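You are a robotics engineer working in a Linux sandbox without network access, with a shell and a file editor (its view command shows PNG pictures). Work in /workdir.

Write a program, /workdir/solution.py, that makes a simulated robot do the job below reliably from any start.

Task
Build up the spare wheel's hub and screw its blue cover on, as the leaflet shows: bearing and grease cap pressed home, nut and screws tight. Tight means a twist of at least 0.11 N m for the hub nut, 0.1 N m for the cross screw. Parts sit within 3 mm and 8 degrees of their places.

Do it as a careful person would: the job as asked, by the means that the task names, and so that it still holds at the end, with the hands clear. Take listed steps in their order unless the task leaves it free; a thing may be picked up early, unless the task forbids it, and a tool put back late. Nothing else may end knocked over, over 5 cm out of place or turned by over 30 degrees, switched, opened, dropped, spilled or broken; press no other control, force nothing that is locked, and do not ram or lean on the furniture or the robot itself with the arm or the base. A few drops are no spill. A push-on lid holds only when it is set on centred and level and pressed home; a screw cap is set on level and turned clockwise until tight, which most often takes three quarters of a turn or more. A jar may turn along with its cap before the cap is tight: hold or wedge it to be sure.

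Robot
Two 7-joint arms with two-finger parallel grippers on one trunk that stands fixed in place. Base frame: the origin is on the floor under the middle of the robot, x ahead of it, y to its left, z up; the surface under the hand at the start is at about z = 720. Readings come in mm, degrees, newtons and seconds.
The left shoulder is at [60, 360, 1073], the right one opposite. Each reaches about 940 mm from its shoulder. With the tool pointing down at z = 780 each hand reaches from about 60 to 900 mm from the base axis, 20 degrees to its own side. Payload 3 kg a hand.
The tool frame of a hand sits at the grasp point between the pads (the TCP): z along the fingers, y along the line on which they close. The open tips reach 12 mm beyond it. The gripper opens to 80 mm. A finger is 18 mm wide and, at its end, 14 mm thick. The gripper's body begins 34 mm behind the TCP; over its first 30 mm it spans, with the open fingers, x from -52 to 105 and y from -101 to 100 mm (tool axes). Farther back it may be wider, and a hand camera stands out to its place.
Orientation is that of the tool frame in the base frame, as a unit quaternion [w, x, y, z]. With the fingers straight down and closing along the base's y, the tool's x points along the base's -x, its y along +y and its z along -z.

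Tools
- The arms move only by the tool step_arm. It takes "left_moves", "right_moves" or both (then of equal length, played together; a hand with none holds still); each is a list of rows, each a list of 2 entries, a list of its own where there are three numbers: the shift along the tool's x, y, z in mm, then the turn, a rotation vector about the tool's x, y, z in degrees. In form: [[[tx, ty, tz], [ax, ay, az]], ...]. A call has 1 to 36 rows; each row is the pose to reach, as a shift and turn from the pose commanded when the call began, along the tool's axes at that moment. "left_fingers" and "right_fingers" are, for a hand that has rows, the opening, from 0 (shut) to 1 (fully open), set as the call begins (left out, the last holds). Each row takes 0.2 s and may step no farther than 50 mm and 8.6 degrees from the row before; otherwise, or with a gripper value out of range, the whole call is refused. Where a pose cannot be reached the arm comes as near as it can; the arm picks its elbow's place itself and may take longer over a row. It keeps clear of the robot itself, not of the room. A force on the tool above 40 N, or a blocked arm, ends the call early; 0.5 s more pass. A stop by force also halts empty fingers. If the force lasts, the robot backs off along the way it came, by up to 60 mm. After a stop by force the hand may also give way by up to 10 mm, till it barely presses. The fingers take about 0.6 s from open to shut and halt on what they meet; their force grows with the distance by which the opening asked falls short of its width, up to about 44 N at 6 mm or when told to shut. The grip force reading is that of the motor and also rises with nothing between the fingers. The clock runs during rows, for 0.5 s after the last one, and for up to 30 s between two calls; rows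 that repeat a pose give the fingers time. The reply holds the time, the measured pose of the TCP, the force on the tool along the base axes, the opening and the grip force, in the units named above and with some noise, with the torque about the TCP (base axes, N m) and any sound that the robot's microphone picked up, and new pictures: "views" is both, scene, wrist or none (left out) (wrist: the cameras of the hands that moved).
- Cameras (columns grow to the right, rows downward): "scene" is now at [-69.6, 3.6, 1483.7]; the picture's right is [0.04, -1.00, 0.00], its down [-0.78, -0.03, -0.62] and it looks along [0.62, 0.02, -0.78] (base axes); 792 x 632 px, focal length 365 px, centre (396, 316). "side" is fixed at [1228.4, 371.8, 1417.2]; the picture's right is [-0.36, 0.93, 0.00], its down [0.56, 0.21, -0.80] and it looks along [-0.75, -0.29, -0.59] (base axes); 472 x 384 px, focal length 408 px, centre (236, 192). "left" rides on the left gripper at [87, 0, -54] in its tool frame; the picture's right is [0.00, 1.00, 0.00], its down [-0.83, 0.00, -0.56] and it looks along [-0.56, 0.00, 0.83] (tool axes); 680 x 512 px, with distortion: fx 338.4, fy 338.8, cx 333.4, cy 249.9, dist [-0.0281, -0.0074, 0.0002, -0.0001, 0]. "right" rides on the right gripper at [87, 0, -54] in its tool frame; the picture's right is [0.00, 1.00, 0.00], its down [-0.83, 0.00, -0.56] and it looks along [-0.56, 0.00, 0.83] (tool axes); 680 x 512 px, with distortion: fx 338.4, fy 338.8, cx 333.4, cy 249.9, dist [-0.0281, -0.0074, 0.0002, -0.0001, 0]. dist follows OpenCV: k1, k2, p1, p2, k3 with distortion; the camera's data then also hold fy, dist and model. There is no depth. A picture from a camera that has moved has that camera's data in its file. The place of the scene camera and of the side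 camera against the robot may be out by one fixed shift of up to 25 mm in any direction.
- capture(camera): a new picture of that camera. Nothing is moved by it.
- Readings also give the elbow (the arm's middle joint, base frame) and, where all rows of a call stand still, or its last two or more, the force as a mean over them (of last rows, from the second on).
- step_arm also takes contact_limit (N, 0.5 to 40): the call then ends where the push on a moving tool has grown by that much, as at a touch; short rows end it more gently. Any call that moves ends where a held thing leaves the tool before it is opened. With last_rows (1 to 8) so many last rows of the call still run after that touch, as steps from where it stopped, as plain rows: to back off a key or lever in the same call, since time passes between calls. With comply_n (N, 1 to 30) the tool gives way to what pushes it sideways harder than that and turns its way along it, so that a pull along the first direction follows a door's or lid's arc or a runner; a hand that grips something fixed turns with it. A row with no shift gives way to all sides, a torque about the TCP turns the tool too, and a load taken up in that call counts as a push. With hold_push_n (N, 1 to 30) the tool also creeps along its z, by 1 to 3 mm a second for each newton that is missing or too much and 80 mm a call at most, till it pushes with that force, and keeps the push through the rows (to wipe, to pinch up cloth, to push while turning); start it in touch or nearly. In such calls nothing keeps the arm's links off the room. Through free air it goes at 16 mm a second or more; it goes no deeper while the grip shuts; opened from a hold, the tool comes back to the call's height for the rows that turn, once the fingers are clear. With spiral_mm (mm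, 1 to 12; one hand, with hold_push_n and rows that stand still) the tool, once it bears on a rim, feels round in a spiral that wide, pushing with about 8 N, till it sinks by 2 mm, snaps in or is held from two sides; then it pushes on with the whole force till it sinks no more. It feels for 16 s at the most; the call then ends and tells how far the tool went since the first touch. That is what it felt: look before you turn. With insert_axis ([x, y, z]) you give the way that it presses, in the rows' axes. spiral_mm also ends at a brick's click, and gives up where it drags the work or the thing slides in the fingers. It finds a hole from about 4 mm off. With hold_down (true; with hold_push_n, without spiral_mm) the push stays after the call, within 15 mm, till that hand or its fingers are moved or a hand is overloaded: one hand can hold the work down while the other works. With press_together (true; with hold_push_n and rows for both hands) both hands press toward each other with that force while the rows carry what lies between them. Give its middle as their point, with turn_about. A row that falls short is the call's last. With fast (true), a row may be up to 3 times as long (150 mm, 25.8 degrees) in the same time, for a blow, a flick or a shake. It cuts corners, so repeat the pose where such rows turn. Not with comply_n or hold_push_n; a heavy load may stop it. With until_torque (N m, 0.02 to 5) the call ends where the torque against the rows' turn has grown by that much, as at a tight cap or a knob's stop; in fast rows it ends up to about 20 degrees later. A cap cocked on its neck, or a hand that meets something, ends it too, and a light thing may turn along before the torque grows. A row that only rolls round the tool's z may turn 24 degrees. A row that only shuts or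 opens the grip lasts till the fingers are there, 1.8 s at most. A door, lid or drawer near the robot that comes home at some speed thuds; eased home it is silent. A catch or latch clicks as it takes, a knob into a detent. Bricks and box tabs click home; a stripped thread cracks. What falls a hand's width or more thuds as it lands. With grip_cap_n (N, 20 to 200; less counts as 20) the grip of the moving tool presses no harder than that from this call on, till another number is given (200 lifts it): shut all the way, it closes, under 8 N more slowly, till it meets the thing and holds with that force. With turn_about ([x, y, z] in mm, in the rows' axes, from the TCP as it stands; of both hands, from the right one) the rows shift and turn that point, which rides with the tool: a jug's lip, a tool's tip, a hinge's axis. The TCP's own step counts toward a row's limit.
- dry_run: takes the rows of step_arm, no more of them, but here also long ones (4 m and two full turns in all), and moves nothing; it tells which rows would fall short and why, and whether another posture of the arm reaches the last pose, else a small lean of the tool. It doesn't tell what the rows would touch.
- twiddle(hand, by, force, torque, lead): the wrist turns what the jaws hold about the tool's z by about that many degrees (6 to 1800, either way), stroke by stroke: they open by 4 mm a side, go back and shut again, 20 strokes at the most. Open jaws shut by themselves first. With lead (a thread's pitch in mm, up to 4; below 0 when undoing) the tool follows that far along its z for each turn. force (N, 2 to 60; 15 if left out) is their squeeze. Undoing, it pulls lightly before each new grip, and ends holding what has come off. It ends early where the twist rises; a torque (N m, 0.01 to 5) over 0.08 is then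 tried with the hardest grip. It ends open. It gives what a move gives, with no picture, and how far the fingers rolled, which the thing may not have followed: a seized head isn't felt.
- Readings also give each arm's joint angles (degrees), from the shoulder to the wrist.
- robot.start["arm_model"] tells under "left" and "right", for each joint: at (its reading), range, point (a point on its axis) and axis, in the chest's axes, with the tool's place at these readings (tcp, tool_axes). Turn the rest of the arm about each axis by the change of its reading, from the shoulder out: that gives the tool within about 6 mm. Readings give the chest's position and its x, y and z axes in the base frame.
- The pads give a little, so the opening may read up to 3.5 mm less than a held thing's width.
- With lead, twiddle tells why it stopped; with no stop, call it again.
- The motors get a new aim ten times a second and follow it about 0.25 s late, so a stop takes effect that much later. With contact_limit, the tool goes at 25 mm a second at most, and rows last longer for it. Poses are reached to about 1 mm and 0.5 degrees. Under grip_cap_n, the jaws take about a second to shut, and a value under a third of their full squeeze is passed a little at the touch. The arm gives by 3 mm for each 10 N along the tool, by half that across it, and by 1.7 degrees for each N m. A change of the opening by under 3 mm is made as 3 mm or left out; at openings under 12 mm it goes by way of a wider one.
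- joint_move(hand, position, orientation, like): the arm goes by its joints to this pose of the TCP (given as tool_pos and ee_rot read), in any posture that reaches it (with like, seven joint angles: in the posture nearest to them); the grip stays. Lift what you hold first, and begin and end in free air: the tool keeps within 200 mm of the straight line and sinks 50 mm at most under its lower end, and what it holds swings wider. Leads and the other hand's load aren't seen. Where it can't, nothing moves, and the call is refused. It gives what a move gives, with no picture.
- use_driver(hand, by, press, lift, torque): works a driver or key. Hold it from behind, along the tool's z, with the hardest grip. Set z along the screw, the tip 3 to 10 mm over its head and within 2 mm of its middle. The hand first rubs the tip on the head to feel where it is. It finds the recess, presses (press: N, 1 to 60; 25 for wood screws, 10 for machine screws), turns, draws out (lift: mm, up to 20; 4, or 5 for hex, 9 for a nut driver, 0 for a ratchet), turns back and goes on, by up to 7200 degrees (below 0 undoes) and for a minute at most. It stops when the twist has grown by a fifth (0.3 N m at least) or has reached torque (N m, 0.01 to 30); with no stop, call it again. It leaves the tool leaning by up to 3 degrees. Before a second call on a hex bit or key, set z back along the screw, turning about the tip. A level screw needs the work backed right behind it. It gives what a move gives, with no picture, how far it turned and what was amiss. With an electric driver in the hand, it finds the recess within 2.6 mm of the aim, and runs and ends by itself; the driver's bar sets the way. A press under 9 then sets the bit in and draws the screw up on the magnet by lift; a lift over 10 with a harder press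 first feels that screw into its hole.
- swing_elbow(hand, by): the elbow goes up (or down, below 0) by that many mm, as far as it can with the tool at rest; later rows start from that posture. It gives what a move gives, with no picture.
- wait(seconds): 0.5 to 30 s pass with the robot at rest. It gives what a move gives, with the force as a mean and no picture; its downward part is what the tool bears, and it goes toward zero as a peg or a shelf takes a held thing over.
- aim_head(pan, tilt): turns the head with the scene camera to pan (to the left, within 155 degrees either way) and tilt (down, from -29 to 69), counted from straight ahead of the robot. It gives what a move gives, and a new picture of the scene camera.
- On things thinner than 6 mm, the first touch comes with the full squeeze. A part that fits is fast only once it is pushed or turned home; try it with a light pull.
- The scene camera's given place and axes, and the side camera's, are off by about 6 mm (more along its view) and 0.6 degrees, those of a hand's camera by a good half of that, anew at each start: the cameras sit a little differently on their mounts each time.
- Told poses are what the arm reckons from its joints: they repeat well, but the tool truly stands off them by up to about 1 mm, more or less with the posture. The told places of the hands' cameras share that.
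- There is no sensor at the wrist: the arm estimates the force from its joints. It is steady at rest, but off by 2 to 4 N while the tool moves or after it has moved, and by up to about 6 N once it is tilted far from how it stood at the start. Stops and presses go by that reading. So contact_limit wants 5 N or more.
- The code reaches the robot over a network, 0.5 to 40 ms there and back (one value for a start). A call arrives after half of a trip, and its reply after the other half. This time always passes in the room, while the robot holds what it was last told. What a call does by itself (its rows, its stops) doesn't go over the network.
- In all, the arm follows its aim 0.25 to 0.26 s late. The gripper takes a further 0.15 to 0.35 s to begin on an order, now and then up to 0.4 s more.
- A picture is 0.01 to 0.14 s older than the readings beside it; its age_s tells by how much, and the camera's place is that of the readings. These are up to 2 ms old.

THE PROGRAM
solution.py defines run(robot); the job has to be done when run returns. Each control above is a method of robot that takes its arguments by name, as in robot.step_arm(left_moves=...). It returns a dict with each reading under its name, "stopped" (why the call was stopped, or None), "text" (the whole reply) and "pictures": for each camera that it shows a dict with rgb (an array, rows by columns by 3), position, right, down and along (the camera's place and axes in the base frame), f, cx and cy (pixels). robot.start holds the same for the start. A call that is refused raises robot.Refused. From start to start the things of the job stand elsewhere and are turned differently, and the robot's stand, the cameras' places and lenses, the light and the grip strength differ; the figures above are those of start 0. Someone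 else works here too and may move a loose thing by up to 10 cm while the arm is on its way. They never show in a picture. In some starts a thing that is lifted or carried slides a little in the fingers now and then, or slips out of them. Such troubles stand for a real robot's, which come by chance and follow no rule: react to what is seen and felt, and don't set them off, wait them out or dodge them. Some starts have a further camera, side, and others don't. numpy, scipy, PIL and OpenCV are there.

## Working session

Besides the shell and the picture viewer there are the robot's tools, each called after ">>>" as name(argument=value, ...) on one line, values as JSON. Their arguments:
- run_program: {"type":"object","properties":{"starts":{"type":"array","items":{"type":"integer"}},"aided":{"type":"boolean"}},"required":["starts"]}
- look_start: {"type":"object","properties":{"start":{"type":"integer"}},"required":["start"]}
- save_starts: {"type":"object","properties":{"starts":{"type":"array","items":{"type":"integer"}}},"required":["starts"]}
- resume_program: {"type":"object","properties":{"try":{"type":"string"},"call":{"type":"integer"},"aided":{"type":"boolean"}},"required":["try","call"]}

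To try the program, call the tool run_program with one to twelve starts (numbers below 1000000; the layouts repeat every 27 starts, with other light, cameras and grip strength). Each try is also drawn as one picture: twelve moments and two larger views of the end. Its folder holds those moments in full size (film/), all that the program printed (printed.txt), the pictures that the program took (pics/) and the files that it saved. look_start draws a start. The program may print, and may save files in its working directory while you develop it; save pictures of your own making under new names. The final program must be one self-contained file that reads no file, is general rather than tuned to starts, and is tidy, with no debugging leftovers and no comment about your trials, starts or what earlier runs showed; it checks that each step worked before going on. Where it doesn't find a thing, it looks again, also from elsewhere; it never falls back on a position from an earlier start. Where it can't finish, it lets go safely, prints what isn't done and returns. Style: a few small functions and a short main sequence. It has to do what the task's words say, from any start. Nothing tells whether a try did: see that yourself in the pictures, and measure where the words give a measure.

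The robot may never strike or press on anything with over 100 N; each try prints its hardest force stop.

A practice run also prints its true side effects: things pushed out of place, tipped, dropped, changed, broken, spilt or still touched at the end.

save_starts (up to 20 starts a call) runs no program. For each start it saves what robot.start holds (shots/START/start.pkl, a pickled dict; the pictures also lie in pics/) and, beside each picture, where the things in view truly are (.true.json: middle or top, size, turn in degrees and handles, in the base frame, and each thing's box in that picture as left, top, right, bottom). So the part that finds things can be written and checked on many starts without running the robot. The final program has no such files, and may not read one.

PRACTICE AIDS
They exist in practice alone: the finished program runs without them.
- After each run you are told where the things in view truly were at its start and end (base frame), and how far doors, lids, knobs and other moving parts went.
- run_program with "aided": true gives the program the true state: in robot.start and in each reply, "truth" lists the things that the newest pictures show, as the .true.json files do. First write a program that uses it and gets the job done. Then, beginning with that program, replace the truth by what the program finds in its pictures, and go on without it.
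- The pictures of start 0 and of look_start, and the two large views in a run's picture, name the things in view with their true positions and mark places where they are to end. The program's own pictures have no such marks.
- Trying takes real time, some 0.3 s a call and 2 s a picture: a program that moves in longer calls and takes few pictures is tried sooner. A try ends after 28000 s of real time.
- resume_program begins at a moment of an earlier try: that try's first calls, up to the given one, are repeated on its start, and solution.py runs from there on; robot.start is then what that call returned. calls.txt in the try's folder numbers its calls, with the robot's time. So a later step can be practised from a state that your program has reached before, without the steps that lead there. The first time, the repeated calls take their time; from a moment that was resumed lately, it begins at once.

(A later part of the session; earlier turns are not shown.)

```bash
cd /workdir; cat src/a_geometry.py src/b_site.py src/c_arm.py src/d_parts.py
```

```text
"""Builds up the spare wheel's hub and screws its blue cover on. Units: mm, degrees, N, N m."""
import copy
from heapq import heappop, heappush
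from itertools import chain, islice, product

import cv2
import numpy as np
from scipy.spatial.transform import Rotation as Rot

X, Y, Z = np.eye(3)
RANDOM = np.random.default_rng(0)


class GiveUp(Exception):
    """A step cannot be finished."""


class Retry(Exception):
    """A step went wrong in a way that a fresh look and another go may mend."""


# ---------------------------------------------------------------- geometry

def dot(u, v):
    return np.einsum('...i,...i->...', u, v)


def norm(v):
    return np.sqrt(dot(v, v))


def unit(v):
    return v / (norm(v)[..., None] + 1e-12)


def apply(R, v):
    return np.einsum('...ij,...j->...i', R, v)


def turn(axis, degrees):
    """Rotation matrices about a unit axis."""
    a = np.radians(degrees)[..., None, None]
    K = np.cross(np.eye(3), axis)
    return np.eye(3) + np.sin(a) * K + (1 - np.cos(a)) * (K @ K)


def angle(u, v):
    return np.degrees(np.arccos(np.clip(dot(unit(u), unit(v)), -1, 1)))


def angle_about(axis, u, v):
    """The turn about axis that takes u toward v."""
    return np.degrees(np.arctan2(dot(axis, np.cross(u, v)), dot(u, v) - dot(u, axis) * dot(v, axis)))


def angle_for(axis, u, v, wanted, branch):
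    """The turn of u about axis that gives it this dot product with v (nan if there is none)."""
    reach = norm(np.cross(axis, u)) * norm(np.cross(axis, v))
    cosine = (wanted - dot(u, axis) * dot(v, axis)) / (reach + 1e-12)
    return angle_about(axis, u, v) + branch * np.degrees(np.arccos(np.where(np.abs(cosine) <= 1, cosine, np.nan)))


def facing(yaw=0., pitch=0., roll=0.):
    """Tool axes. At zero the fingers point down with the camera behind them; pitch lowers the camera."""
    return turn(Z, yaw) @ np.diag([-1., 1., -1.]) @ turn(Y, -pitch) @ turn(X, roll)


def frame(x, z):
    """Tool axes with this z, and with x as near to the given one as can be."""
    y = unit(np.cross(z, x))
    return np.c_[np.cross(y, z), y, z]


def across(axis):
    """Two unit vectors square to an axis and to each other."""
    u = unit(np.cross(Y if abs(axis[1]) < .9 else X, axis))
    return u, np.cross(axis, u)


def grid(xs, ys, zs):
    return np.stack(np.meshgrid(xs, ys, zs, indexing='ij'), -1).reshape(-1, 3).astype(float)


def cylinder_distance(points, centre, axis, radius, half):
    along = (points - centre) @ axis
    side = np.sqrt(np.maximum(dot(points - centre, points - centre) - along ** 2, 0)) - radius
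    end = np.abs(along) - half
    return np.hypot(np.maximum(side, 0), np.maximum(end, 0)) + np.minimum(np.maximum(side, end), 0)


def box_distance(points, low, high):
    out = np.maximum(np.asarray(low) - points, points - high)
    return norm(np.maximum(out, 0)) + np.minimum(np.maximum.reduce(list(np.moveaxis(out, -1, 0))), 0)


class Chain:
    """Kinematics of one arm."""

    def __init__(self, model, chest, chest_axes):
        self.at = np.array(model['at'])
        self.low, self.high = np.array(model['range']).T
        self.points = chest + np.array(model['point']) @ chest_axes
        self.axes = unit(np.array(model['axis']) @ chest_axes)
        self.tcp = chest + np.array(model['tcp']) @ chest_axes
        self.tool = Rot.from_matrix((np.array(model['tool_axes']) @ chest_axes).T).as_matrix()

    def forward(self, q):
        """For rows of joint angles: the TCP, the tool's axes, and each joint's point and axis."""
        R, shift, points, axes = np.tile(np.eye(3), (len(q), 1, 1)), np.zeros(3), [], []
        for point, axis, change in zip(self.points, self.axes, (q - self.at).T):
            points.append(R @ point + shift)
            axes.append(R @ axis)
            R = R @ turn(axis, change)
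            shift = points[-1] - R @ point
        return R @ self.tcp + shift, R @ self.tool, points, axes

    def inverse(self, p, R):
        """Rows of joint angles that reach a pose, one for each sampled angle of the last joint and each branch."""
        a, (shoulder, elbow, wrist, flange) = self.axes, self.points[[0, 3, 5, 6]]
        last, wrist_branch, shoulder_branch = grid(np.arange(self.low[6], self.high[6], 1.5), (1, -1), (1, -1)).T
        d = np.zeros((7, len(last)))
        d[6] = last - self.at[6]
        hand = R @ self.tool.T
        link = hand @ turn(a[6], -d[6])
        back = shoulder - (p + hand @ (flange - self.tcp) + link @ (wrist - flange))
        upper, lower = shoulder - elbow, wrist - elbow
        span = (upper @ upper + lower @ lower - dot(back, back)) / 2
        d[3] = angle_for(a[3], lower, upper, span, -np.sign(angle_about(a[3], lower, upper)))
        seen, wanted = apply(link.swapaxes(1, 2), back), turn(a[3], -d[3]) @ upper - lower
        d[5] = angle_for(a[5], seen, a[4], wanted @ a[4], wrist_branch)
        d[4] = angle_about(a[4], apply(turn(a[5], d[5]), seen), wanted)
        arm = link @ turn(a[5], -d[5]) @ turn(a[4], -d[4]) @ turn(a[3], -d[3])
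        d[1] = angle_for(a[1], a[2], a[0], arm @ a[2] @ a[0], shoulder_branch)
        d[0] = angle_about(a[0], turn(a[1], d[1]) @ a[2], arm @ a[2])
        d[2] = angle_about(a[2], a[1], turn(a[1], -d[1]) @ turn(a[0], -d[0]) @ arm @ a[1])
        middle = (self.low + self.high) / 2
        q = (self.at + d.T - middle + 180) % 360 - 180 + middle
        return q[((q > self.low) & (q < self.high)).all(1)]


# ---------------------------------------------------------------- the fixture and the hand

TABLE = 720.
BOARD = TABLE + 12
DISC = BOARD + 46                     # the wheel's floor, round the hub
FLANGE = DISC + 45                    # the top of the cover's flange, once it is on
COVER_REST = BOARD + 25.3             # the same, as it lies beside the wheel
# the height of the wheel's top within each radius, bare and with the cover on
TERRACES = ((205., DISC + 47.5), (152., DISC + 46), (133., DISC + 31), (124., DISC + .8), (76., DISC + 5))
DOME = ((152., FLANGE + 1), (80., FLANGE + 8), (65., FLANGE + 13), (45., FLANGE + 15), (23., FLANGE + 30))
TYRE = 217.
BOARD_END, BOARD_SIDE, WALL = 230., 460., 485.
STANDS = [(-5., 274. + 47 * i) for i in range(4)]
POSTS = [(73.5 * sx, 73.5 * sy) for sx, sy in ((1, -1), (-1, 1), (1, 1), (-1, -1))]
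PEG = (125., 280.)
CAMERA, SIGHT = np.array([87., 0, -54]), np.array([-.5627, 0, .8266])
TIP = 12.
LEAFLET_LEAN = 31.


def leaflet_foot(y, yaw):
    """The middle of the leaflet's lower edge, if it stands as near to the board as it can."""
    return np.stack([BOARD_END + 10 + 215 * np.abs(np.sin(np.radians(yaw))), y, TABLE + 0 * y], -1)


class Site:
    """The wheel on its board and what stands round it. Its axes: x away from the robot, y toward the wall."""

    def __init__(self, centre, yaw=0.):
        self.origin, self.yaw, self.axes = centre - DISC * Z, yaw, turn(Z, yaw)
        self.leaflet = (0., 0., 330.)                 # its middle's y, its yaw and its half width
        self.parts, self.fitted, self.failures, self.wood, self.surveys = [], [], [], None, 0
        self.fittings = [Part(kind, self.at(*place, DISC)) for kind, place in
                         [(HUB, (0, 0)), (VALVE, (0, -105.5)), *((POST, post) for post in POSTS)]]
        self.unfitted = {kind: kind.count for kind in (BEARING, SPACER, SEAL, WASHER, NUT, CAP, BUSH, SCREW, DRIVER)}
        self.cover, self.driver_home, self.turned = self.at(15, -365, COVER_REST), None, {}
        self.wheel_before, self.dropped = None, False

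    def missing(self):
        """How many loose parts of each kind are not in the list."""
        return {kind: max(count - sum(part.kind is kind for part in self.parts), 0)
                for kind, count in self.unfitted.items()}

    def in_vain(self, part):
        """How many grasps have failed where a part is."""
        return sum(norm(grasp.part.centre - part.centre) < 5 for grasp in self.failures)

    def at(self, x, y, z):
        return self.origin + self.axes @ [x, y, z]

    def local(self, p):
        return (p - self.origin) @ self.axes

    def ground(self, p):
        """The height of what lies under points."""
        p = self.local(p)
        level, r = np.where((p[..., 0] < BOARD_END) & (p[..., 1] < BOARD_SIDE), BOARD, TABLE), norm(p[..., :2])
        for radius, height in TERRACES[:1] + DOME if self.fitted else TERRACES:
            level = np.where(r < radius, height, level)
        return level

    def floor_distance(self, points):
        p = self.local(points)
        r, z = norm(p[..., :2]), p[..., 2]
        near = [z - TABLE, box_distance(p, (-300, -500, 0), (BOARD_END, BOARD_SIDE, BOARD))]
        near += [np.maximum(r - radius, z - height) for radius, height in TERRACES[-2:]]
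        return np.minimum.reduce(near)

    def distance(self, points):
        """How far points are from everything upright that stays where it is."""
        p = self.local(points)
        r, z = norm(p[..., :2]), p[..., 2]
        tyre = box_distance(np.stack([r, z], -1), (143, 0), (197, DISC + 28)) - 20
        rim = np.minimum(*(box_distance(np.stack([r, z], -1), (inner, 0), (150, DISC + top))
                           for inner, top in ((124, 38), (133, 46))))
        y, yaw, half = self.leaflet
        sheet = (p - leaflet_foot(y, yaw)) @ turn(Z, yaw) @ turn(Y, LEAFLET_LEAN)
        near = [WALL - p[..., 1], tyre, rim, box_distance(sheet, (-5, -half, 0), (150, half, 320))]
        near += [cylinder_distance(p, np.array([x, y, BOARD]), Z, 9, 8) for x, y in STANDS]
        near += [part.distance(points) for part in self.fitted]
        near.append(cylinder_distance(p, np.array([*PEG, BOARD]), Z, 8, 10))
        return np.min(near, axis=0)


FINGER = np.r_[grid(np.linspace(-9, 9, 5), np.linspace(0, 14, 4), (TIP, 6, -1, -9)),
               grid((-10.5, 0, 10.5), (3, 24), (-20, -30))]
BODY = np.r_[grid((-22, 22), np.linspace(-101, 101, 15), (-34,)), grid((0,), np.linspace(-101, 101, 15), (-34,)),
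             grid((-32, 32), (-101, -50, 50, 101), (-70, -100)), grid((0,), (-112, 112), (-105,)),
             grid((-52, -38), (-12, 0, 12), (-45, -75)), grid((-66,), (-66, 66), (-115, -150)),
             grid((45, 62, 80, 96), (-15, 0, 15), (-49,)), grid((109,), (-15, 0, 15), (-69,))]


def hand_points(p, R, opening):
    """For tool poses and openings, single or in rows: points on the fingers and on the hand's body."""
    spread = np.r_[0 * FINGER + Y, 0 * FINGER - Y, 0 * BODY] * np.asarray(opening)[..., None, None] / 2
    return p[..., None, :] + (np.r_[FINGER, FINGER * [1, -1, 1], BODY] + spread) @ R.swapaxes(-1, -2)


# ---------------------------------------------------------------- moving an arm

class Arm:
    """One arm. Every move is reckoned from the pose that was last measured."""

    def __init__(self, robot, side):
        self.robot, self.side, self.site, self.mount = robot, side, None, np.zeros(6)
        start = robot.start
        self.chain = Chain(start['arm_model'][side], np.array(start['chest position']), np.array(start['chest axes']))
        self.other, self.held, self.lost, self.snapped = None, None, None, False
        self.trail = []
        self.read(start)

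    def read(self, reply):
        def value(name):
            return np.array(reply[f'{self.side}_{name}'], float)
        self.reply, self.stopped = reply, reply.get('stopped')
        self.p, self.R = value('tool_pos'), Rot.from_quat(np.roll(value('ee_rot'), -1)).as_matrix()
        self.q, self.force, self.moment = value('joint angles'), value('force'), value('moment')
        self.opening = float(value('opening'))
        self.snapped |= 'snap' in reply.get('text', '')
        if self.held and (self.opening < self.held.least or 'left the tool' in str(self.stopped)):
            self.held, self.lost = None, self.held.carried(self.p, self.R)
            raise Retry('a part slipped out')

    def rows(self, rows, opening=None, **options):
        if opening is not None:
            options[self.side + '_fingers'] = float(np.clip(opening / 80, 0, 1))
        self.read(self.robot.step_arm(**{self.side + '_moves': np.array(rows, float).tolist()}, **options))

    def hold(self, rows=1, **options):
        self.rows(np.zeros((rows, 2, 3)), **options)

    def move(self, p, R=None, step=45., **options):
        """A straight move. Tells whether it ran to its end."""
        R = self.R if R is None else R
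        change = np.array([(p - self.p) @ self.R, Rot.from_matrix(self.R.T @ R).as_rotvec(degrees=True)])
        count = int(np.ceil(max(norm(change[0]) / step, norm(change[1]) / 8.4, 1)))
        self.rows([change * (i + 1) / count for i in range(min(count, 36))], **options)
        if count > 36 and not self.stopped:
            return self.move(p, R, step, **options)
        return not self.stopped

    def follow(self, poses, **options):
        """Goes through poses that lie close together. Tells whether it got to the last."""
        self.rows([[(p - self.p) @ self.R, Rot.from_matrix(self.R.T @ R).as_rotvec(degrees=True)] for p, R in poses],
                  **options)
        return not self.stopped

    def miss(self, p, R, lever):
        """How far the tool is from a pose, with a wrong turn counted at this distance."""
        return norm(p - self.p) + lever * Rot.from_matrix(self.R.T @ R).magnitude()

    def settle(self, p, R, within=.45, lever=0.):
        """Creeps to a pose: the joints stick, so a move may end up to a millimetre off."""
        for _ in range(4):
            if self.miss(p, R, lever) > within and not self.move(self.p + .8 * (p - self.p), R):
                raise Retry(f'the {self.side} hand met something')

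    def spin(self, degrees, **options):
        """Rolls the tool about its z as far as the wrist allows. Returns how far it went."""
        wrist = self.q[6]
        degrees = np.clip(degrees, wrist - self.chain.high[6] + 8, wrist - self.chain.low[6] - 8)
        count = int(abs(degrees) / 23.9) + 1
        self.rows([[np.zeros(3), Z * degrees * min(row / count, 1)] for row in range(1, count + 2)], **options)
        return wrist - self.q[6]

    def link_clearance(self, q):
        p, R, points, axes = self.chain.forward(q)
        outward = axes[5] * (1 if self.side == 'left' else -1)
        balls = [points[3] + 60 * axes[3], points[3] - 60 * axes[3], points[5] + 30 * outward,
                 points[5] - 88 * outward, (points[3] + points[5]) / 2, *(p - back * R[:, :, 2] for back in (150, 225))]
        balls = np.array(balls)
        return np.minimum(self.site.distance(balls), self.site.floor_distance(balls)).min(0) - 57

    def postures(self, p, R):
        """Joint angles that reach a pose clear of the room, the best first, and what they cost."""
        q = self.chain.inverse(p, R)
        margin = np.minimum(q - self.chain.low, self.chain.high - q)
        q, margin = q[margin.min(1) > 4], margin[margin.min(1) > 4]
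        if not len(q):
            return q, np.zeros(0)
        clear = self.link_clearance(q)
        shoulder, _, _, elbow, _, wrist, _ = self.chain.forward(q)[2]
        swing = angle_about(unit(wrist - shoulder), Z, elbow - shoulder)
        cost = ((np.maximum(25 - margin, 0) / 15) ** 2).sum(1) + (np.maximum(50 - clear, 0) / 25) ** 2
        cost += (swing / 30) ** 2 + (q[:, 2] / 45) ** 2 + (q[:, 4] / 80) ** 2 + 3 * np.clip(1 - q[:, 5] / 10, 0, 1)
        order = [i for i in np.argsort(cost) if clear[i] > 12 and abs(swing[i]) < 60 and abs(q[i, 2]) < 75]
        return q[order], cost[order]

    def effort(self, p, R):
        costs = self.postures(p, R)[1]
        return costs[0] if len(costs) else np.inf

    def clearance(self, q):
        """For rows of joint angles: how much room the arm, the hand and its load have."""
        p, R, _, _ = self.chain.forward(q)
        hand = hand_points(p, R, self.opening)
        if self.held:
            hand = np.concatenate([hand, p[:, None] + self.held.load() @ R.swapaxes(1, 2)], 1)
        near = [self.site.distance(hand), self.site.floor_distance(hand) - 25]
        near += [part.distance(hand) for part in self.site.parts + self.site.fittings]
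        return np.minimum(np.min(near, axis=(0, 2)), self.link_clearance(q))

    def way_is_free(self, first, last):
        """Whether the joints can go straight from one posture to another."""
        q = np.linspace(first, last, 24)
        p, near, rise = self.chain.forward(q)[0], self.clearance(q), 2.5 * np.arange(24) - 2
        needed = np.minimum(25, np.minimum(near[0] + rise, near[-1] + rise[::-1]))
        stray = norm(np.cross(p - p[0], unit(p[-1] - p[0]))).max()
        return (near >= needed).all() and stray < 160 and p[:, 2].min() > min(p[0, 2], p[-1, 2]) - 35

    def pose_at(self, q):
        return tuple(value[0] for value in self.chain.forward(q[None])[:2])

    def by_joints(self, q):
        """Tells whether the arm took up the posture."""
        (p, R), last = self.pose_at(q), self.q
        orientation = np.roll(Rot.from_matrix(R).as_quat(), 1).tolist()
        try:
            self.read(self.robot.joint_move(hand=self.side, position=p.tolist(), orientation=orientation,
                                            like=q.tolist()))
        except self.robot.Refused:
            return False
        if self.stopped:
            raise Retry(f'the {self.side} arm was stopped on its way')
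        self.trail = self.trail[-2:] + [last]
        return True

    def detours(self, goal, count):
        """Postures to pass through: recent ones, some high over the work, and some near both ends of the way."""
        yield from self.trail
        for y in (60, 260) if self.side == 'left' else (-260, -60):
            for yaw, z in grid((-140, -70, 0, 70, 140), (900, 1010, 1100), (0,))[:, :2]:
                yield from self.postures(self.site.at(40, y, z), facing(yaw))[0][:1]
        for q, other in ((self.q, goal), (goal, self.q)):
            p, R = self.pose_at(q)
            near = [(p + rise * Z - back * Y, R, q) for rise, back in ((40, 0), (90, 40), (170, 130))]
            for share in RANDOM.uniform(0, 1, count):
                lean = Rot.from_rotvec(RANDOM.normal(0, (15, 15, 40)) * share, degrees=True).as_matrix()
                shift = RANDOM.uniform((-80, -200, 0), (200, 40, 160)) * share + 15 * Z
                near.append((p + shift, lean @ R, q + share * RANDOM.uniform() * (other - q)))
            for p, R, like in near:
                yield from sorted(self.postures(p, R)[0], key=lambda option: norm(option - like))[:1]

    def route(self, goals, barred, count):
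        """The shortest free chain of postures to one of the goals, without the barred moves; None if there is none."""
        def free(first, last):
            return not any(norm(first - a) + norm(last - b) < 8 for a, b in barred) and self.way_is_free(first, last)
        if free(self.q, goals[0]):
            return goals[:1]
        stops = np.array([*self.detours(goals[0], count)])
        nodes, heap, reached = [*goals, self.q, *stops[self.clearance(stops) > 12]], [(0, [len(goals)])], set()
        heights = np.maximum(self.chain.forward(np.array(nodes))[0][:, 2] - 880, 0) * (self.held is not None)
        while heap:
            cost, path = heappop(heap)
            last = path[-1]
            if last in reached or len(path) > 1 and not free(nodes[path[-2]], nodes[last]):
                continue
            if last < len(goals):
                return [nodes[i] for i in path[1:]]
            reached.add(last)
            for i in set(range(len(nodes))) - reached:
                length = np.abs(nodes[i] - nodes[last]).max()
                length += length ** 2 * len(barred) / 200 + (40 * i if i < len(goals) else 0)
                heappush(heap, (cost + 40 + length + heights[i] / 3, path + [i]))

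    def travel(self, p, R, tries=3):
        """Goes through free air to a pose, in a good posture. Tells whether it got there."""
        if self.site.distance(hand_points(p, R, self.opening)).min() < 1:
            return False
        goals, barred, count = self.postures(p, R)[0][:31:6], [], 0
        while len(goals) and len(barred) < 10 * tries and count < 15 * tries:
            route = self.route(goals, barred, count)
            if route is None:
                count += 15
                continue
            refused = next((q for q in route if not self.by_joints(q)), None)
            if refused is None:
                return True
            barred.append((self.q, refused))
            count = max(count, 15 * (len(barred) > 2))
        return False

    def look(self):
        return View(self.robot.capture(camera=self.side)['pictures'][self.side], self.mount, self.opening)

    def look_at(self, target, distance, choices):
        """A picture of a point, with the first of these tool orientations that can be reached; else None."""
        load = self.held.load() if self.held else np.zeros((1, 3))
        aim = np.array([25, 0, load[:, 2].max() + 45]) if self.held else CAMERA + SIGHT * distance
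        for R in choices:
            p = target - R @ aim
            clear = [*room(self.site, p, R, self.opening, self.site.parts), self.site.distance(p + load @ R.T).min()]
            if min(clear) > 12 and self.travel(p, R, tries=2):
                view = self.look()
                view.target = target
                return view.without([self.held.carried(self.p, self.R)] if self.held else [])

    def go(self, p, R):
        if not self.travel(p, R):
            raise Retry(f'the {self.side} arm found no way')

    def feel(self, p, step=2., force=6.):
        """A slow move that ends at a touch. Tells whether there was one."""
        return not self.move(p, step=step, contact_limit=force)

    def grip(self, force=200):
        self.hold(3, opening=0, grip_cap_n=force)

    def release(self, opening):
        self.held = None
        self.hold(3, opening=opening)


# ---------------------------------------------------------------- the parts

class Kind:
    """A part's shape, as cylinders (radius, from, to) along its axis with the one to hold first, and its colour."""

    def __init__(self, name, colour, bodies, bore=0., bevel=.3, soft=False, count=1):
        self.name, self.colour, self.bodies, self.bore, self.count = name, colour, bodies, bore, count
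        self.radius, self.half, self.bevel, self.two_sided = bodies[0][0], bodies[0][2], bevel, bore > 0
        self.soft, self.extent = soft, np.abs(bodies).max()
        self.toe_gap = 1.2 if self.half > 2 else .3   # how near to the floor the fingertips go for it


BEARING = Kind('bearing', 'red', [(16, -5, 5)], bore=6)
SPACER = Kind('spacer', 'grey', [(10, -5, 5)], bore=6.3)
SEAL = Kind('dust seal', 'orange', [(17, -3.5, 3.5)], bore=10.5, soft=True)
WASHER = Kind('washer', 'grey', [(12, -1, 1)], bore=6.3)
NUT = Kind('hub nut', 'gold', [(10.3, -5, 5)], bore=6)
CAP = Kind('grease cap', 'grey', [(25.3, -19.5, 19.2)], bevel=1.3)
BUSH = Kind('rubber bush', 'black', [(8, -5, 5)], bore=3.6, bevel=.6, soft=True, count=4)
SCREW = Kind('screw', 'steel', [(5.3, 7, 11), (2.7, -11, 7)], count=4)
DRIVER = Kind('screwdriver', 'gold', [(13.5, -11.5, 11.5), (16.8, 30, 85), (2.5, -112, -11.5)])
COVER = Kind('cover', 'blue', [(23, 0, 30), (62, 0, 14), (82, 0, 10), (132, -3, -1)])
HUB = Kind('hub', 'grey', [(25.5, 0, 45)])
POST = Kind('post', 'grey', [(13, 0, 34), (8, 34, 43)])
VALVE = Kind('valve', 'black', [(4.5, 0, 28)])
BLADE_TIP = -114.5                                  # along the screwdriver, from the middle of its yellow collar


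class Part:
    """A part where it was seen. axis points to its top; level is its height if it sits on a peg, stand or seat."""

    def __init__(self, kind, centre, axis=Z, score=1., level=None):
        self.kind, self.centre, self.axis, self.score, self.level = kind, centre, axis, score, level
        self.doubts = 0
        if kind.two_sided and self.axis[2] < 0:
            self.axis = -self.axis

    @property
    def tilt(self):
        return angle(self.axis, Z)

    def distance(self, points):
        return np.min([cylinder_distance(points, self.centre + self.axis * (a + b) / 2, self.axis, r, (b - a) / 2)
                       for r, a, b in self.kind.bodies], axis=0)

    def skin(self):
        return self.centre + skin(self.kind, self.axis[None])[0]

    def depth(self, way=Z):
        """How far the part reaches from its centre against a direction."""
        c = self.axis @ way
        return max(r * np.sqrt(max(1 - c * c, 0)) - min(a * c, b * c) for r, a, b in self.kind.bodies)


def spokes(axes, toward, count):
    """For rows of axes: count radial directions round each, the first as near to toward as can be."""
    u = unit(toward + [1e-4, 2e-4, 0] - axes * dot(toward, axes)[:, None])
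    a = np.arange(count)[:, None] * 2 * np.pi / count
    return u[:, None] * np.cos(a) + np.cross(axes, u)[:, None] * np.sin(a)


def skin(kind, axes):
    """For rows of axes: points all over a part, from its centre."""
    rays, rings = spokes(axes, -Z, 12), []
    for r, a, b in kind.bodies:
        rings += [(r, h) for h in np.linspace(a, b, 2 + int((b - a) / 5))] + [(.55 * r, a), (.55 * r, b)]
    return np.concatenate([rays * r + axes[:, None] * h for r, h in rings], 1)


def outline(kind, centres, axes, eye):
    """For rows of poses: points on the edges that an eye sees of a part, and the pieces of edge they stand for."""
    rays, up = spokes(axes, eye - centres, 16), axes[:, None]
    near, along = (dot(eye - centres, axes) > 0)[:, None, None], np.roll(rays, -4, 1) * np.pi / 8
    front = [13, 14, 15, 0, 1, 2, 3]
    r, a, b = kind.bodies[0]
    curves = [(rays * (r - kind.bevel) + up * np.where(near, b, a), along * r),
              (rays[:, front] * r + up * np.where(near, a, b), along[:, front] * r)]
    if kind.bore:
        curves.append((rays * kind.bore + up * np.where(near, b, a), along * kind.bore))
    for r, a, b in kind.bodies:
        count = max(3, int((b - a) / 9))
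        heights = np.linspace(a, b, 2 * count + 1)[1::2].repeat(2)[:, None]
        curves.append((rays[:, [4, 12] * count] * r + up * heights, up.repeat(2 * count, 1) * (b - a) / count))
    if kind is SCREW:
        curves.append((rays[:, ::4] * r + up * a, along[:, ::4] * r * 2))
    points, pieces = (np.concatenate(column, 1) for column in zip(*curves))
    return points + centres[:, None], pieces


def surface(kind, centres, axes, eye, face_only):
    """For rows of poses: points that an eye sees inside a part, and points that it sees just beside it."""
    rays, up = spokes(axes, eye - centres, 16), axes[:, None]
    near = np.sign(dot(eye - centres, axes))[:, None, None]
    r, a, b = kind.bodies[0]
    ends = near * np.array([-1] * 4 + [0] + [1] * 7 + [0] + [-1] * 3)[:, None]
    inside, beside = ([rays * (r + grow) + up * ((a + b) / 2 + ends * ((b - a) / 2 + grow))] for grow in (-1.4, 1.4))
    if face_only:
        inside = [rays * (r + kind.bore) / 2 + up * near * b]
    if kind is SCREW:
        r, a, b = kind.bodies[1]
        heights = np.linspace(a + 1, b - 1, 8)[:, None]
        inside = [inside[0][:, ::2]] + [rays[:, [4, 12] * 4] * r * share + up * heights for share in (0, .5)]
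        beside = [rays[:, [4, 12] * 4] * (r + 2.2) + up * (heights - 1.5), up * (a - 2.5), up * (kind.half + 2.5),
                  rays[:, [4, 12]] * (kind.radius + 2) + up * (kind.half - 2)]
    return (np.concatenate(points, 1) + centres[:, None] for points in (inside, beside))
```

```bash
cd /workdir; cat src/e_view.py src/f_wheel.py src/g_find.py
```

```text
# ---------------------------------------------------------------- pictures

def sample(image, px):
    """Values of an image at pixels, which are complex numbers: column + i row."""
    flat = np.ascontiguousarray(px, np.complex64).reshape(-1)
    padded = np.resize(flat, (len(flat) // 1024 + 1, 1024))
    values = cv2.remap(image, padded.view(np.float32).reshape(-1, 1024, 2), None, cv2.INTER_LINEAR)
    return values.reshape(-1, *image.shape[2:])[:len(flat)].reshape(px.shape + image.shape[2:])


def ramp(value, low, high):
    return np.clip((value - low) / (high - low), 0, 1)


def blurred(image, sigma):
    return cv2.GaussianBlur(image, (0, 0), sigma)


def backdrop(image, masks, size):
    """The mean of an image round each pixel, taken within the mask that the pixel belongs to."""
    def mean(values, box=(int(size) * 2 + 1,) * 2):
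        return cv2.blur(cv2.blur(cv2.blur(values, box), box), box)
    return sum(mask * mean(image * mask) / (mean(mask) + 1e-4) for mask in masks)


class View:
    """A picture and the camera that took it. mount is the camera's error: a shift and a turn in its own axes."""

    def __init__(self, picture, mount=np.zeros(6), opening=None):
        self.picture, self.maps, self.board, self.change = picture, {}, None, None
        self.log = blurred(np.log(picture['rgb'].astype(np.float32) + 12), .7)
        self.told = Rot.from_matrix(np.array([picture['right'], picture['down'], picture['along']])).as_matrix()
        self.free = np.ones(self.log.shape[:2], np.uint8)
        self.remount(mount)
        for side in (1, -1) if opening is not None else ():
            finger = (np.r_[FINGER, FINGER[-12:] - 18 * Z] + opening / 2 * Y) * [1, side, 1]
            for points in (finger, grid((0, 33), (0, side * 101), (-34,))):
                self.hide(picture['position'] + (points - CAMERA) @ np.c_[Y, np.cross(SIGHT, Y), SIGHT] @ self.told)

    def remount(self, mount):
        self.eye = self.picture['position'] + mount[:3] @ self.told
        self.axes = Rot.from_rotvec(mount[3:], degrees=True).as_matrix() @ self.told

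    def project(self, points):
        q, camera = (points - self.eye) @ self.axes.T, self.picture
        u = (q[..., 0] + 1j * q[..., 1]) / np.maximum(q[..., 2], 1)
        r2, k = np.minimum(u.real ** 2 + u.imag ** 2, 3), camera.get('dist', (0, 0))
        u = u * (1 + r2 * (k[0] + r2 * k[1]))
        return u.real * camera['f'] + camera['cx'] + 1j * (u.imag * camera.get('fy', camera['f']) + camera['cy'])

    def hide(self, points, margin=7):
        px = self.project(points)
        hull = cv2.convexHull(np.c_[px.real, px.imag].clip(-3000, 3000).astype(np.int32))
        cv2.fillConvexPoly(self.free, hull, 0)
        cv2.polylines(self.free, [hull], True, 0, 2 * margin)

    def without(self, parts):
        view = copy.copy(self)
        view.free = self.free.copy()
        for part in parts:
            view.hide(part.skin(), 2)
        return view

    def blueness(self):
        """The same view, with edges only where blue ends."""
        view = copy.copy(self)
        view.maps, view.log = {}, .6 * (self.log[..., 2:] - self.log[..., :1]).repeat(3, 2)
        return view

    def since(self, old, rim):
        """The same view within a level rim, with a map of what differs from an older one from the same place."""
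        before, now = (np.c_[px.real, px.imag] for px in (old.project(rim), self.project(rim)))
        warp, size, box = cv2.findHomography(before, now)[0], self.free.shape[::-1], np.ones((3, 3))
        view, within = copy.copy(self), cv2.fillPoly(np.zeros_like(self.free), [now.astype(np.int32)], 1)
        view.free = cv2.erode(within * self.free * cv2.warpPerspective(old.free, warp, size), box)
        usual = cv2.warpPerspective(old.log, warp, size)
        usual += backdrop(self.log - usual, [np.dstack([view.free] * 3).astype(np.float32)], 35)
        change = norm(self.log - self.log.clip(cv2.erode(usual, box), cv2.dilate(usual, box)))
        view.change = cv2.morphologyEx(ramp(change, .05, .4), cv2.MORPH_OPEN, box)
        view.log, view.maps = .6 * self.log, {}
        return view

    def shows(self, points):
        return sample(self.free, self.project(points))

    def lookup(self, key, make, px):
        """Values at pixels of a map that runs from about -1 to 1. It is made when first needed, and kept in bytes."""
        if key not in self.maps:
            self.maps[key] = (make() * 100 + 128.5).clip(0, 255).astype(np.uint8)
        return (sample(self.maps[key], px) - np.float32(128)) / 100

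    def edge_field(self, blur):
        """At each pixel, the doubled direction across the edge there, of length 1 for a clear edge."""
        gx, gy = (cv2.Sobel(self.log, -1, *order, scale=1 / 8) for order in ((1, 0), (0, 1)))
        xx, xy, yy = (cv2.transform(square, np.ones((1, 3))) for square in (gx * gx, gx * gy, gy * gy))
        field = np.dstack([xx - yy, 2 * xy]) / (xx + yy + .07 ** 2)[..., None]
        if self.board is not None:
            field *= 1 - np.minimum(blurred(np.abs(cv2.Laplacian(self.board, cv2.CV_32F)), 2) * 3, 1)[..., None]
        return blurred(field, blur)

    def agreement(self, px, tangents, blur):
        """From -1 to 1: how well the picture's edges run along these tangents."""
        field, double = self.lookup(blur, lambda: self.edge_field(blur), px), tangents * tangents
        return -(field[..., 0] * double.real + field[..., 1] * double.imag) / (np.abs(double) + 1e-9) * sample(self.free, px)

    def nearest_edges(self, points, tangents, reach):
        """For points on a curve: the nearest edge across it, the normal there, and a weight."""
        px = self.project(points)
        along = self.project(points + .1 * tangents) - px
        along /= np.abs(along) + 1e-12
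        steps = np.arange(-reach - 1, reach + 1.01, .5)
        line = px[:, None] + 1j * along[:, None] * steps
        profile = sum(sample(self.log, line + along[:, None] * shift) for shift in (-1.2, 0, 1.2)) / 3
        slope, steps = norm(profile[:, 2:] - profile[:, :-2]), steps[2:-2]
        before, here, after = slope[:, :-2], slope[:, 1:-1], slope[:, 2:]
        peak = (here >= before) & (here >= after)
        best = np.arange(len(px)), (np.sqrt(here) * peak * np.exp(-.5 * (steps / reach) ** 2)).argmax(1)
        a, b, c = before[best], here[best], after[best]
        shift = steps[best[1]] + .25 * np.clip((a - c) / (a - 2 * b + c - 1e-9), -2, 2)
        inside = sample(self.free, line).min(1) > .99
        return px + 1j * along * shift, 1j * along, np.clip(b / .15, 0, 1) * peak[best] * inside


def circle(centre, radius, count, axis=Z):
    """Points on a circle and its tangents there."""
    u, v = across(axis)
    a = np.arange(count)[:, None] * 2 * np.pi / count
    return centre + radius * (u * np.cos(a) + v * np.sin(a)), v * np.cos(a) - u * np.sin(a)


def segment(first, last, count):
    return np.linspace(first, last, count), np.tile(unit(last - first), (count, 1))


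def joined(curves):
    return tuple(np.concatenate(column) for column in zip(*curves))


def fit(views, model, start, spread, reaches):
    """Lays the curves model(x, view) on the pictures' edges. Returns x and the share of them that found one."""
    x, spread = np.array(start, float), np.array(spread, float)
    for reach in reaches:
        edges, normals, weights = joined([view.nearest_edges(*model(x, view), reach) for view in views])

        def misses(y):
            px = np.concatenate([view.project(model(y, view)[0]) for view in views])
            return ((px - edges) * normals.conj()).real
        miss = misses(x)
        slopes = np.stack([(misses(x + d) - miss) / 1e-3 for d in np.eye(len(x)) * 1e-3], 1)
        change = np.zeros(len(x))
        for _ in range(6):
            w = weights / (1 + ((miss + slopes @ change) / (.2 * reach)) ** 2)
            change = np.linalg.solve(slopes.T @ (slopes * w[:, None]) + np.diag(spread ** -2),
                                     -slopes.T @ (w * miss) - (x - start) / spread ** 2)
        x = x + change
    shown = sum(view.shows(model(x, view)[0]).sum() for view in views)
    return x, ((np.abs(misses(x)) < .8) & (weights > .3)).sum() / (shown + 10)


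def best_shift(view, curves, shifts, blur):
    """The shift that lays the curves best on the picture's edges, and how well."""
    points, tangents = curves
    px = view.project(points + shifts[:, None])
    scores = view.agreement(px, view.project(points + tangents + shifts[:, None]) - px, blur).mean(1)
    return shifts[scores.argmax()], scores.max()


# ---------------------------------------------------------------- finding the wheel

RINGS = ((75.8, 0.), (123.8, 31.), (138.9, 44.7))     # radius and height of the wheel's sharp circles


def wheel_rings(centre, count=90):
    return joined([circle(centre + height * Z, radius, count) for radius, height in RINGS])


def find_wheel(view):
    """The middle of the wheel's floor in one picture, and how well it matches."""
    rings = wheel_rings(np.zeros(3), 24)
    centre, _ = best_shift(view, rings, grid(np.arange(300, 760, 4), np.arange(-120, 360, 4), (DISC,)), 1.5)
    return best_shift(view, wheel_rings(np.zeros(3)), centre + grid(*[np.arange(-6, 7)] * 2, (-4, 0, 4)), 1)


def wheel_model(x, view):
    """x: the camera's mount, the middle of the wheel's floor and its turn."""
    view.remount(x[:6])
    holes = [circle(x[6:9] + turn(Z, x[9]) @ [*post, 31.3], 2.9, 12) for post in POSTS]
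    return joined([wheel_rings(x[6:9])] + holes)


def calibrate(views, centre):
    """The camera's mount, the wheel's middle and turn from pictures of the bare wheel, and how well they fit."""
    x = np.r_[np.zeros(6), centre, 0]
    spread = np.array([3, 3, 4, .4, .4, .4, 5, 5, .1, .05])
    x, _ = fit(views, lambda y, view: tuple(part[:90] for part in wheel_model(y, view)), x, spread, (12, 12, 8))
    return fit(views, wheel_model, x, spread, (5, 4, 3, 2, 2))


def learn_site(arm, centre):
    """Looks at the bare wheel from four sides, to learn where it stands and how the hand's camera sits."""
    side = 1 if arm.side == 'left' else -1
    for attempt in range(3):
        arm.site, views = Site(centre), []
        for distance, yaw, pitch in ((270, 0, -25), (200, 30, -10), (200, -70, -15), (200, -140, 0)):
            choices = [facing(side * (yaw + 12 * attempt + change), pitch) for change in (0, 25, -25)]
            view = arm.look_at(centre + 12 * Z, distance, choices)
            if view and not views:
                centre[:2] = find_wheel(view)[0][:2]
            views += [view] if view else []
        if len(views) > 2:
            x, share = calibrate(views, centre)
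            if share > .6:
                arm.mount, arm.site = x[:6], Site(x[6:9], x[9])
                return
    raise GiveUp('the wheel could not be measured')


def find_leaflet(view):
    """The y and the yaw of the leaflet, seen from the wheel: it is lighter than what lies round it."""
    behind, y, yaw = grid((0, 15, 30), np.arange(-170., 120, 4), np.arange(-14., 15, 2)).T
    feet = find_wheel(view)[0] - DISC * Z + leaflet_foot(y, yaw) + behind[:, None] * X
    axes = turn(Z, yaw) @ turn(Y, LEAFLET_LEAN)

    def light(grow):
        corners = np.array([(0, -215 - grow, 60), (0, -215 - grow, 309 + grow)])
        corners = np.r_[corners, corners[::-1] * [1, -1, 1]]
        rim = np.concatenate([np.linspace(a, b, 16) for a, b in zip(corners, corners[1:])])
        return sample(view.log.mean(2), view.project(feet[:, None] + rim @ axes.swapaxes(1, 2)))
    contrast = np.clip(light(-6) - light(6), -.2, .6).mean(1)
    best = contrast.argmax()
    return y[best], yaw[best], 225. if contrast[best] > .2 else 330.


# ---------------------------------------------------------------- finding the parts

def tints(rgb):
    """How red and how yellow a colour is."""
    r, g, b = np.moveaxis(rgb, -1, 0)
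    return np.stack([(r - g) / (r + g + 3), (g - b) / (g + b + 3)], -1)


def wood_tint(site, views):
    board = site.at(0, 0, 0) + grid(np.arange(-70, 225, 6), np.arange(235, 455, 6), (BOARD,)) @ site.axes.T
    seen = [sample(view.picture['rgb'], view.project(board[view.shows(board) > .99])) for view in views]
    return np.median(tints(np.concatenate(seen).astype(float)), 0)


def colour_map(rgb, colour, wood, masks, size):
    """From 0 to 1: how well each pixel matches a part's colour. masks: the board, and what is beside it."""
    red, yellow = np.moveaxis(tints(rgb) - wood, -1, 0).astype(np.float32)
    if colour == 'red':
        return ramp(red, .06, .2) * ramp(yellow, .08, 0)
    if colour == 'orange':
        return ramp(red, .1, .2) * ramp(yellow, .05, .15)
    if colour == 'gold':
        return ramp(red, .17, .1) * ramp(yellow, .08, .22)
    if colour == 'dark':
        light = np.log(rgb[..., 0] + 6)
        return ramp(backdrop(light, masks, size) - light, .2, 1.)
    warmth, light = np.clip(red + yellow, -.3, .03), np.log(rgb[..., 2] + 3)
    usual = backdrop(warmth, masks, size)
    grey = np.clip((usual - warmth) / np.maximum(usual + .24, .1), -.3, 1)
    light = light - backdrop(light, masks, size)
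    if colour == 'black':
        return grey * (.6 + .4 * ramp(light, .1, -.4)) * ramp(light, .8, .4) + .2 * ramp(light, -.1, -.6)
    if colour == 'steel':
        return np.maximum(grey * ramp(light, -.5, 0), ramp(warmth, -.04, -.12) * ramp(light, .1, .6))
    return grey


def mark_board(site, view):
    """Marks the board in a picture, so that its edge does not pass for a part's."""
    rim = [(-300, 100), (-300, BOARD_SIDE - .8), (BOARD_END - .4, BOARD_SIDE - .8), (BOARD_END - .4, 100)]
    px = view.project(np.concatenate([np.linspace(site.at(*rim[i - 1], BOARD), site.at(*rim[i], BOARD), 40)
                                      for i in range(4)]))
    view.board = np.zeros_like(view.free)
    cv2.fillPoly(view.board, [np.c_[px.real, px.imag].clip(-3000, 3000).round().astype(np.int32)], 1)


def colour_at(site, view, colour, points):
    def make():
        if colour == 'changed':
            return .3 * view.change
        if view.board is None:
            mark_board(site, view)
        masks = [(mask * view.free).astype(np.float32) for mask in (view.board, 1 - view.board)]
        return colour_map(blurred(view.picture['rgb'].astype(np.float32), 1), colour, site.wood, masks, 25)
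    return view.lookup(colour, make, view.project(points))


def worth(view, points):
    """How much a picture tells about points: it should be near, steep and out of the shade."""
    sight, px, green = view.eye - points, view.project(points), view.picture['rgb'][..., 1]
    light = view.lookup('light', lambda: ramp(blurred(np.log(green + np.float32(12)), 5), 2.4, 4.1), px).clip(0) ** 2
    return sample(view.free, px) * light * (200 / norm(sight)) ** 2 * (sight[..., 2] / norm(sight)) ** 3


def worth_near(view, place):
    return worth(view, place + grid((-7, 7), (-7, 7), (0,))).mean()


def match(site, views, kind, centres, axes, blur):
    """For rows of poses: how well the pictures show such a part there, by its edges and its colour."""
    total = weight = 0
    colour = 'dark' if kind is BUSH and site.ground(centres.mean(0)) > BOARD else kind.colour
    colour = colour if views[0].change is None or kind is DRIVER else 'changed'
    weights = np.array([worth_near(view, centres.mean(0)) for view in views]) + 1e-4
    for view, w in zip(views, weights / weights.max()):
        if view.board is None:
            mark_board(site, view)
        points, pieces = outline(kind, centres, axes, view.eye)
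        px = view.project(points)
        pieces = view.project(points + pieces) - px
        lengths = np.abs(pieces)
        shown = (sample(view.free, px) * lengths).sum(1) / lengths.sum(1)
        edges = (view.agreement(px, pieces, blur) * lengths).sum(1) / lengths.sum(1)
        inside, beside = (colour_at(site, view, colour, p).mean(1) 
                          for p in surface(kind, centres, axes, view.eye, colour == 'red'))
        total += w * (2 * edges if kind is CAP else edges + (inside - beside) * shown ** 2)
        weight += w * shown
    return total / (weight + .1)


def resting(site, kind, places, axes):
    """The heights of the centres of parts that rest on the ground at these places."""
    points = skin(kind, axes)
    return (site.ground(places[:, None] + points) - points[..., 2]).max(1)


def unsupported(site, kind, centres, axes):
    """For rows of leaning poses: the gap to a second support, which is the other floor or the wall."""
    points = centres[:, None] + skin(kind, axes)
    heights, on_board = points[..., 2] - site.ground(points), site.ground(points) == BOARD
    gaps = np.maximum(np.where(on_board, heights, 9).min(1), np.where(on_board, 9, heights).min(1))
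    return np.minimum(gaps, np.abs(WALL - site.local(points)[..., 1].max(1)))


def tilted(tilt, heading):
    t, h = np.radians(tilt), np.radians(heading)
    return np.stack([np.sin(t) * np.cos(h), np.sin(t) * np.sin(h), np.cos(t)], -1)


def search_pose(site, views, kind, place, tilts, rounds=5, level=None, headings=(0, 360)):
    """The best pose near a place with a tilt in this range, by a random search that narrows in."""
    leaning = tilts[1] > tilts[0] and level is None
    afloat = leaning and (kind is DRIVER or site.ground(place) > BOARD)
    random, count = np.random.default_rng(0), (120 if tilts[1] > tilts[0] else 50) * rounds
    first, reach = count * (8 if kind is DRIVER else 1), .3 * kind.radius + 2 + .2 * rounds
    centres = place + random.uniform(-1, 1, (first, 3)) * (2 if afloat and kind is DRIVER else reach)
    axes = tilted(random.uniform(*tilts, first), random.uniform(*headings, first))
    for spread, blur in ((2, 2.5), (1.2, 1.5), (.7, 1), (.4, 1), (0, 1))[:rounds]:
        if not afloat or spread == 2 and kind is not DRIVER:
            centres[:, 2] = level or resting(site, kind, centres, axes)
        scores = match(site, views, kind, centres, axes, blur)
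        if leaning and not afloat:
            scores -= .02 * np.minimum(unsupported(site, kind, centres, axes), 7)
        best = np.argsort(-scores)[:10].repeat(count // 25)
        part = Part(kind, centres[best[0]], axes[best[0]], scores[best[0]], level)
        centres = centres[best] + random.normal(0, spread * .7, (len(best), 3))
        axes = unit(axes[best] + random.normal(0, spread / min(kind.extent, 60), (len(best), 3)))
        axes = tilted(np.clip(angle(axes, Z), *tilts), angle_about(Z, X, axes))
    return part


def locate(site, views, kind, place, rounds=5):
    """The pose that best explains a part near a place. It may stand, lie or lean, which is less likely."""
    views = sorted(views, key=lambda view: -worth_near(view, place))[:3 if rounds > 2 else 2]
    ways = [((0, 0), 0), ((8, 20 if kind is CAP else 60), .04)]
    if kind is SCREW:
        ways = [((80, 80), 0), ((180, 180), .03), ((25, 135), .04)]
    elif kind in (BUSH, SPACER, NUT):
        ways.insert(1, ((90, 90), .05))
    elif kind is not CAP:
        ways.append(((60, 90), .08))
    found = [(search_pose(site, views, kind, place, tilts, rounds), doubt) for tilts, doubt in ways[:rounds]]
    return max(found, key=lambda pair: pair[0].score - pair[1])[0]


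def seated(site, views, kind, place):
    """The best match for a part that stands upright on a seat near this place."""
    views = sorted(views, key=lambda view: -worth_near(view, place))[:3]
    return search_pose(site, views, kind, place, (0, 0), level=place[2])


def refine(views, part, spread, reaches=(3, 2, 2)):
    """Fits a part's outline to the pictures' edges. spread: how far it may shift (x, y, z) and lean."""
    def posed(x):
        return part.centre + x[:3], unit(part.axis + np.radians(x[3:]) @ across(part.axis))

    def model(x, view):
        points, pieces = outline(part.kind, *(value[None] for value in posed(x)), view.eye)
        return points[0], unit(pieces[0])
    x, share = fit(views, model, np.zeros(5), [*spread, spread[3]], reaches)
    return Part(part.kind, *posed(x), part.score, part.level), share


def top_view(site, views, height):
    """Places on a grid of 1 mm over the board and the table, and their colours as all pictures show them."""
    targets = site.local(np.array([view.target for view in views]))
    reach = .7 * norm(views[0].eye - views[0].target) + 10
    xs, ys = (np.arange(low, high) for low, high in zip(np.maximum(targets.min(0)[:2] - reach, (-300, -600)),
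                                                        np.minimum(targets.max(0)[:2] + reach, (480, WALL - 2))))
    places = site.at(0, 0, 0) + grid(xs, ys, (0,)).reshape(len(xs), len(ys), 3) @ site.axes.T
    places[..., 2] = site.ground(places) + height
    rgb = total = 0
    for view in views:
        weight = worth(view, places)[..., None] ** 2
        rgb, total = rgb + sample(view.picture['rgb'], view.project(places)) * weight, total + weight
    return places, (rgb / (total + 1e-9)).astype(np.float32), total[..., 0] > 1e-3


def spots(places, image, usable, size, count, least=.05):
    """The middles of the clearest blobs of about this radius."""
    blobs = blurred(image * usable, size * .6)
    peaks = np.argwhere((blobs == cv2.dilate(blobs, np.ones((9, 9)))) & (blobs > least) & usable)
    return [places[i, j] for i, j in sorted(peaks, key=lambda ij: -blobs[tuple(ij)])[:count]]


def candidates(site, views, kind, count, known):
    """Poses that parts of a kind may have, beside those that are known."""
    if kind is DRIVER:
        return [lying_driver(site, views, place) for place in yellow_spots(site, views)]
    places, rgb, seen = top_view(site, views, 39 if kind is CAP else 5)
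    ground = site.ground(places)
    usable = seen & (site.distance(places * [1, 1, 0] + Z * np.maximum(ground + 8, BOARD + 8)[..., None]) > 1.5)
    usable &= ground <= BOARD
    for part in known + site.fittings:
        usable &= part.distance(places) > 2
    size = max(.9 * kind.radius, 5)
    masks = [(usable & (ground == level)).astype(np.float32) for level in (BOARD, TABLE)]
    image = colour_map(blurred(rgb, .7), kind.colour, site.wood, masks, 2.5 * size)
    found = spots(places, image, usable, size, 3 if kind.colour in ('red', 'orange', 'gold') else 20)
    rough = sorted((locate(site, views, kind, place, 2) for place in found), key=lambda part: -part.score)
    return [locate(site, views, kind, part.centre) for part in rough[:count + 3] if part.score > .25]


def yellow_spots(site, views):
    """Places where the screwdriver's collar may be."""
    places, rgb, seen = top_view(site, views, 15)
    return spots(places, colour_map(blurred(rgb, .7), 'gold', site.wood, None, None), seen, 12, 2, .15)


def lying_driver(site, views, place):
    """The screwdriver with its collar near a place. If it does not lie flat, the collar is where all see yellow."""
    views = sorted(views, key=lambda view: -worth_near(view, place))[:3]
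    flat = search_pose(site, views, DRIVER, place, (86.5, 87), level=site.ground(place) + 12.3)
    if flat.score > 1.2 and site.ground(place) <= BOARD:
        return flat
    places = place * [1, 1, 0] + grid(*[np.arange(-45, 46, 3)] * 2, np.arange(TABLE, FLANGE + 70, 3))
    yellow = sum(colour_at(site, view, 'gold', places) for view in views)
    yellow = blurred(yellow.reshape(31, 31, -1), 2).ravel()
    collar = places[(yellow >= .85 * yellow.max()) & (norm(places - places[yellow.argmax()]) < 25)].mean(0)
    return max(flat, search_pose(site, views, DRIVER, collar, (45, 135)), key=lambda part: part.score)


def find_parts(site, views, wanted):
    """Adds to the list the parts that these pictures show, and returns them; wanted says how many of each kind."""
    parts, known = site.parts, len(site.parts)
    views = [view.without([] if site.fitted else site.fittings) for view in views]
    for group in ([DRIVER], [CAP], [BEARING], [SEAL], [NUT], [WASHER], [SPACER, BUSH, SCREW]):
        views = [view.without(parts) for view in views]
        left = {kind: wanted[kind] for kind in group if wanted.get(kind)}
        found = [part for kind in left for part in candidates(site, views, kind, left[kind], parts)]
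        for part in sorted(found, key=lambda part: -part.score):
            apart = all(other.distance(part.skin()).min() > -2.5 and other.distance(part.centre) > 1 for other in parts)
            enough = .7 if part.kind is DRIVER else .55
            if part.score > enough + .1 * site.in_vain(part) and apart and left[part.kind]:
                parts.append(part)
                left[part.kind] -= 1
    return parts[known:]
```

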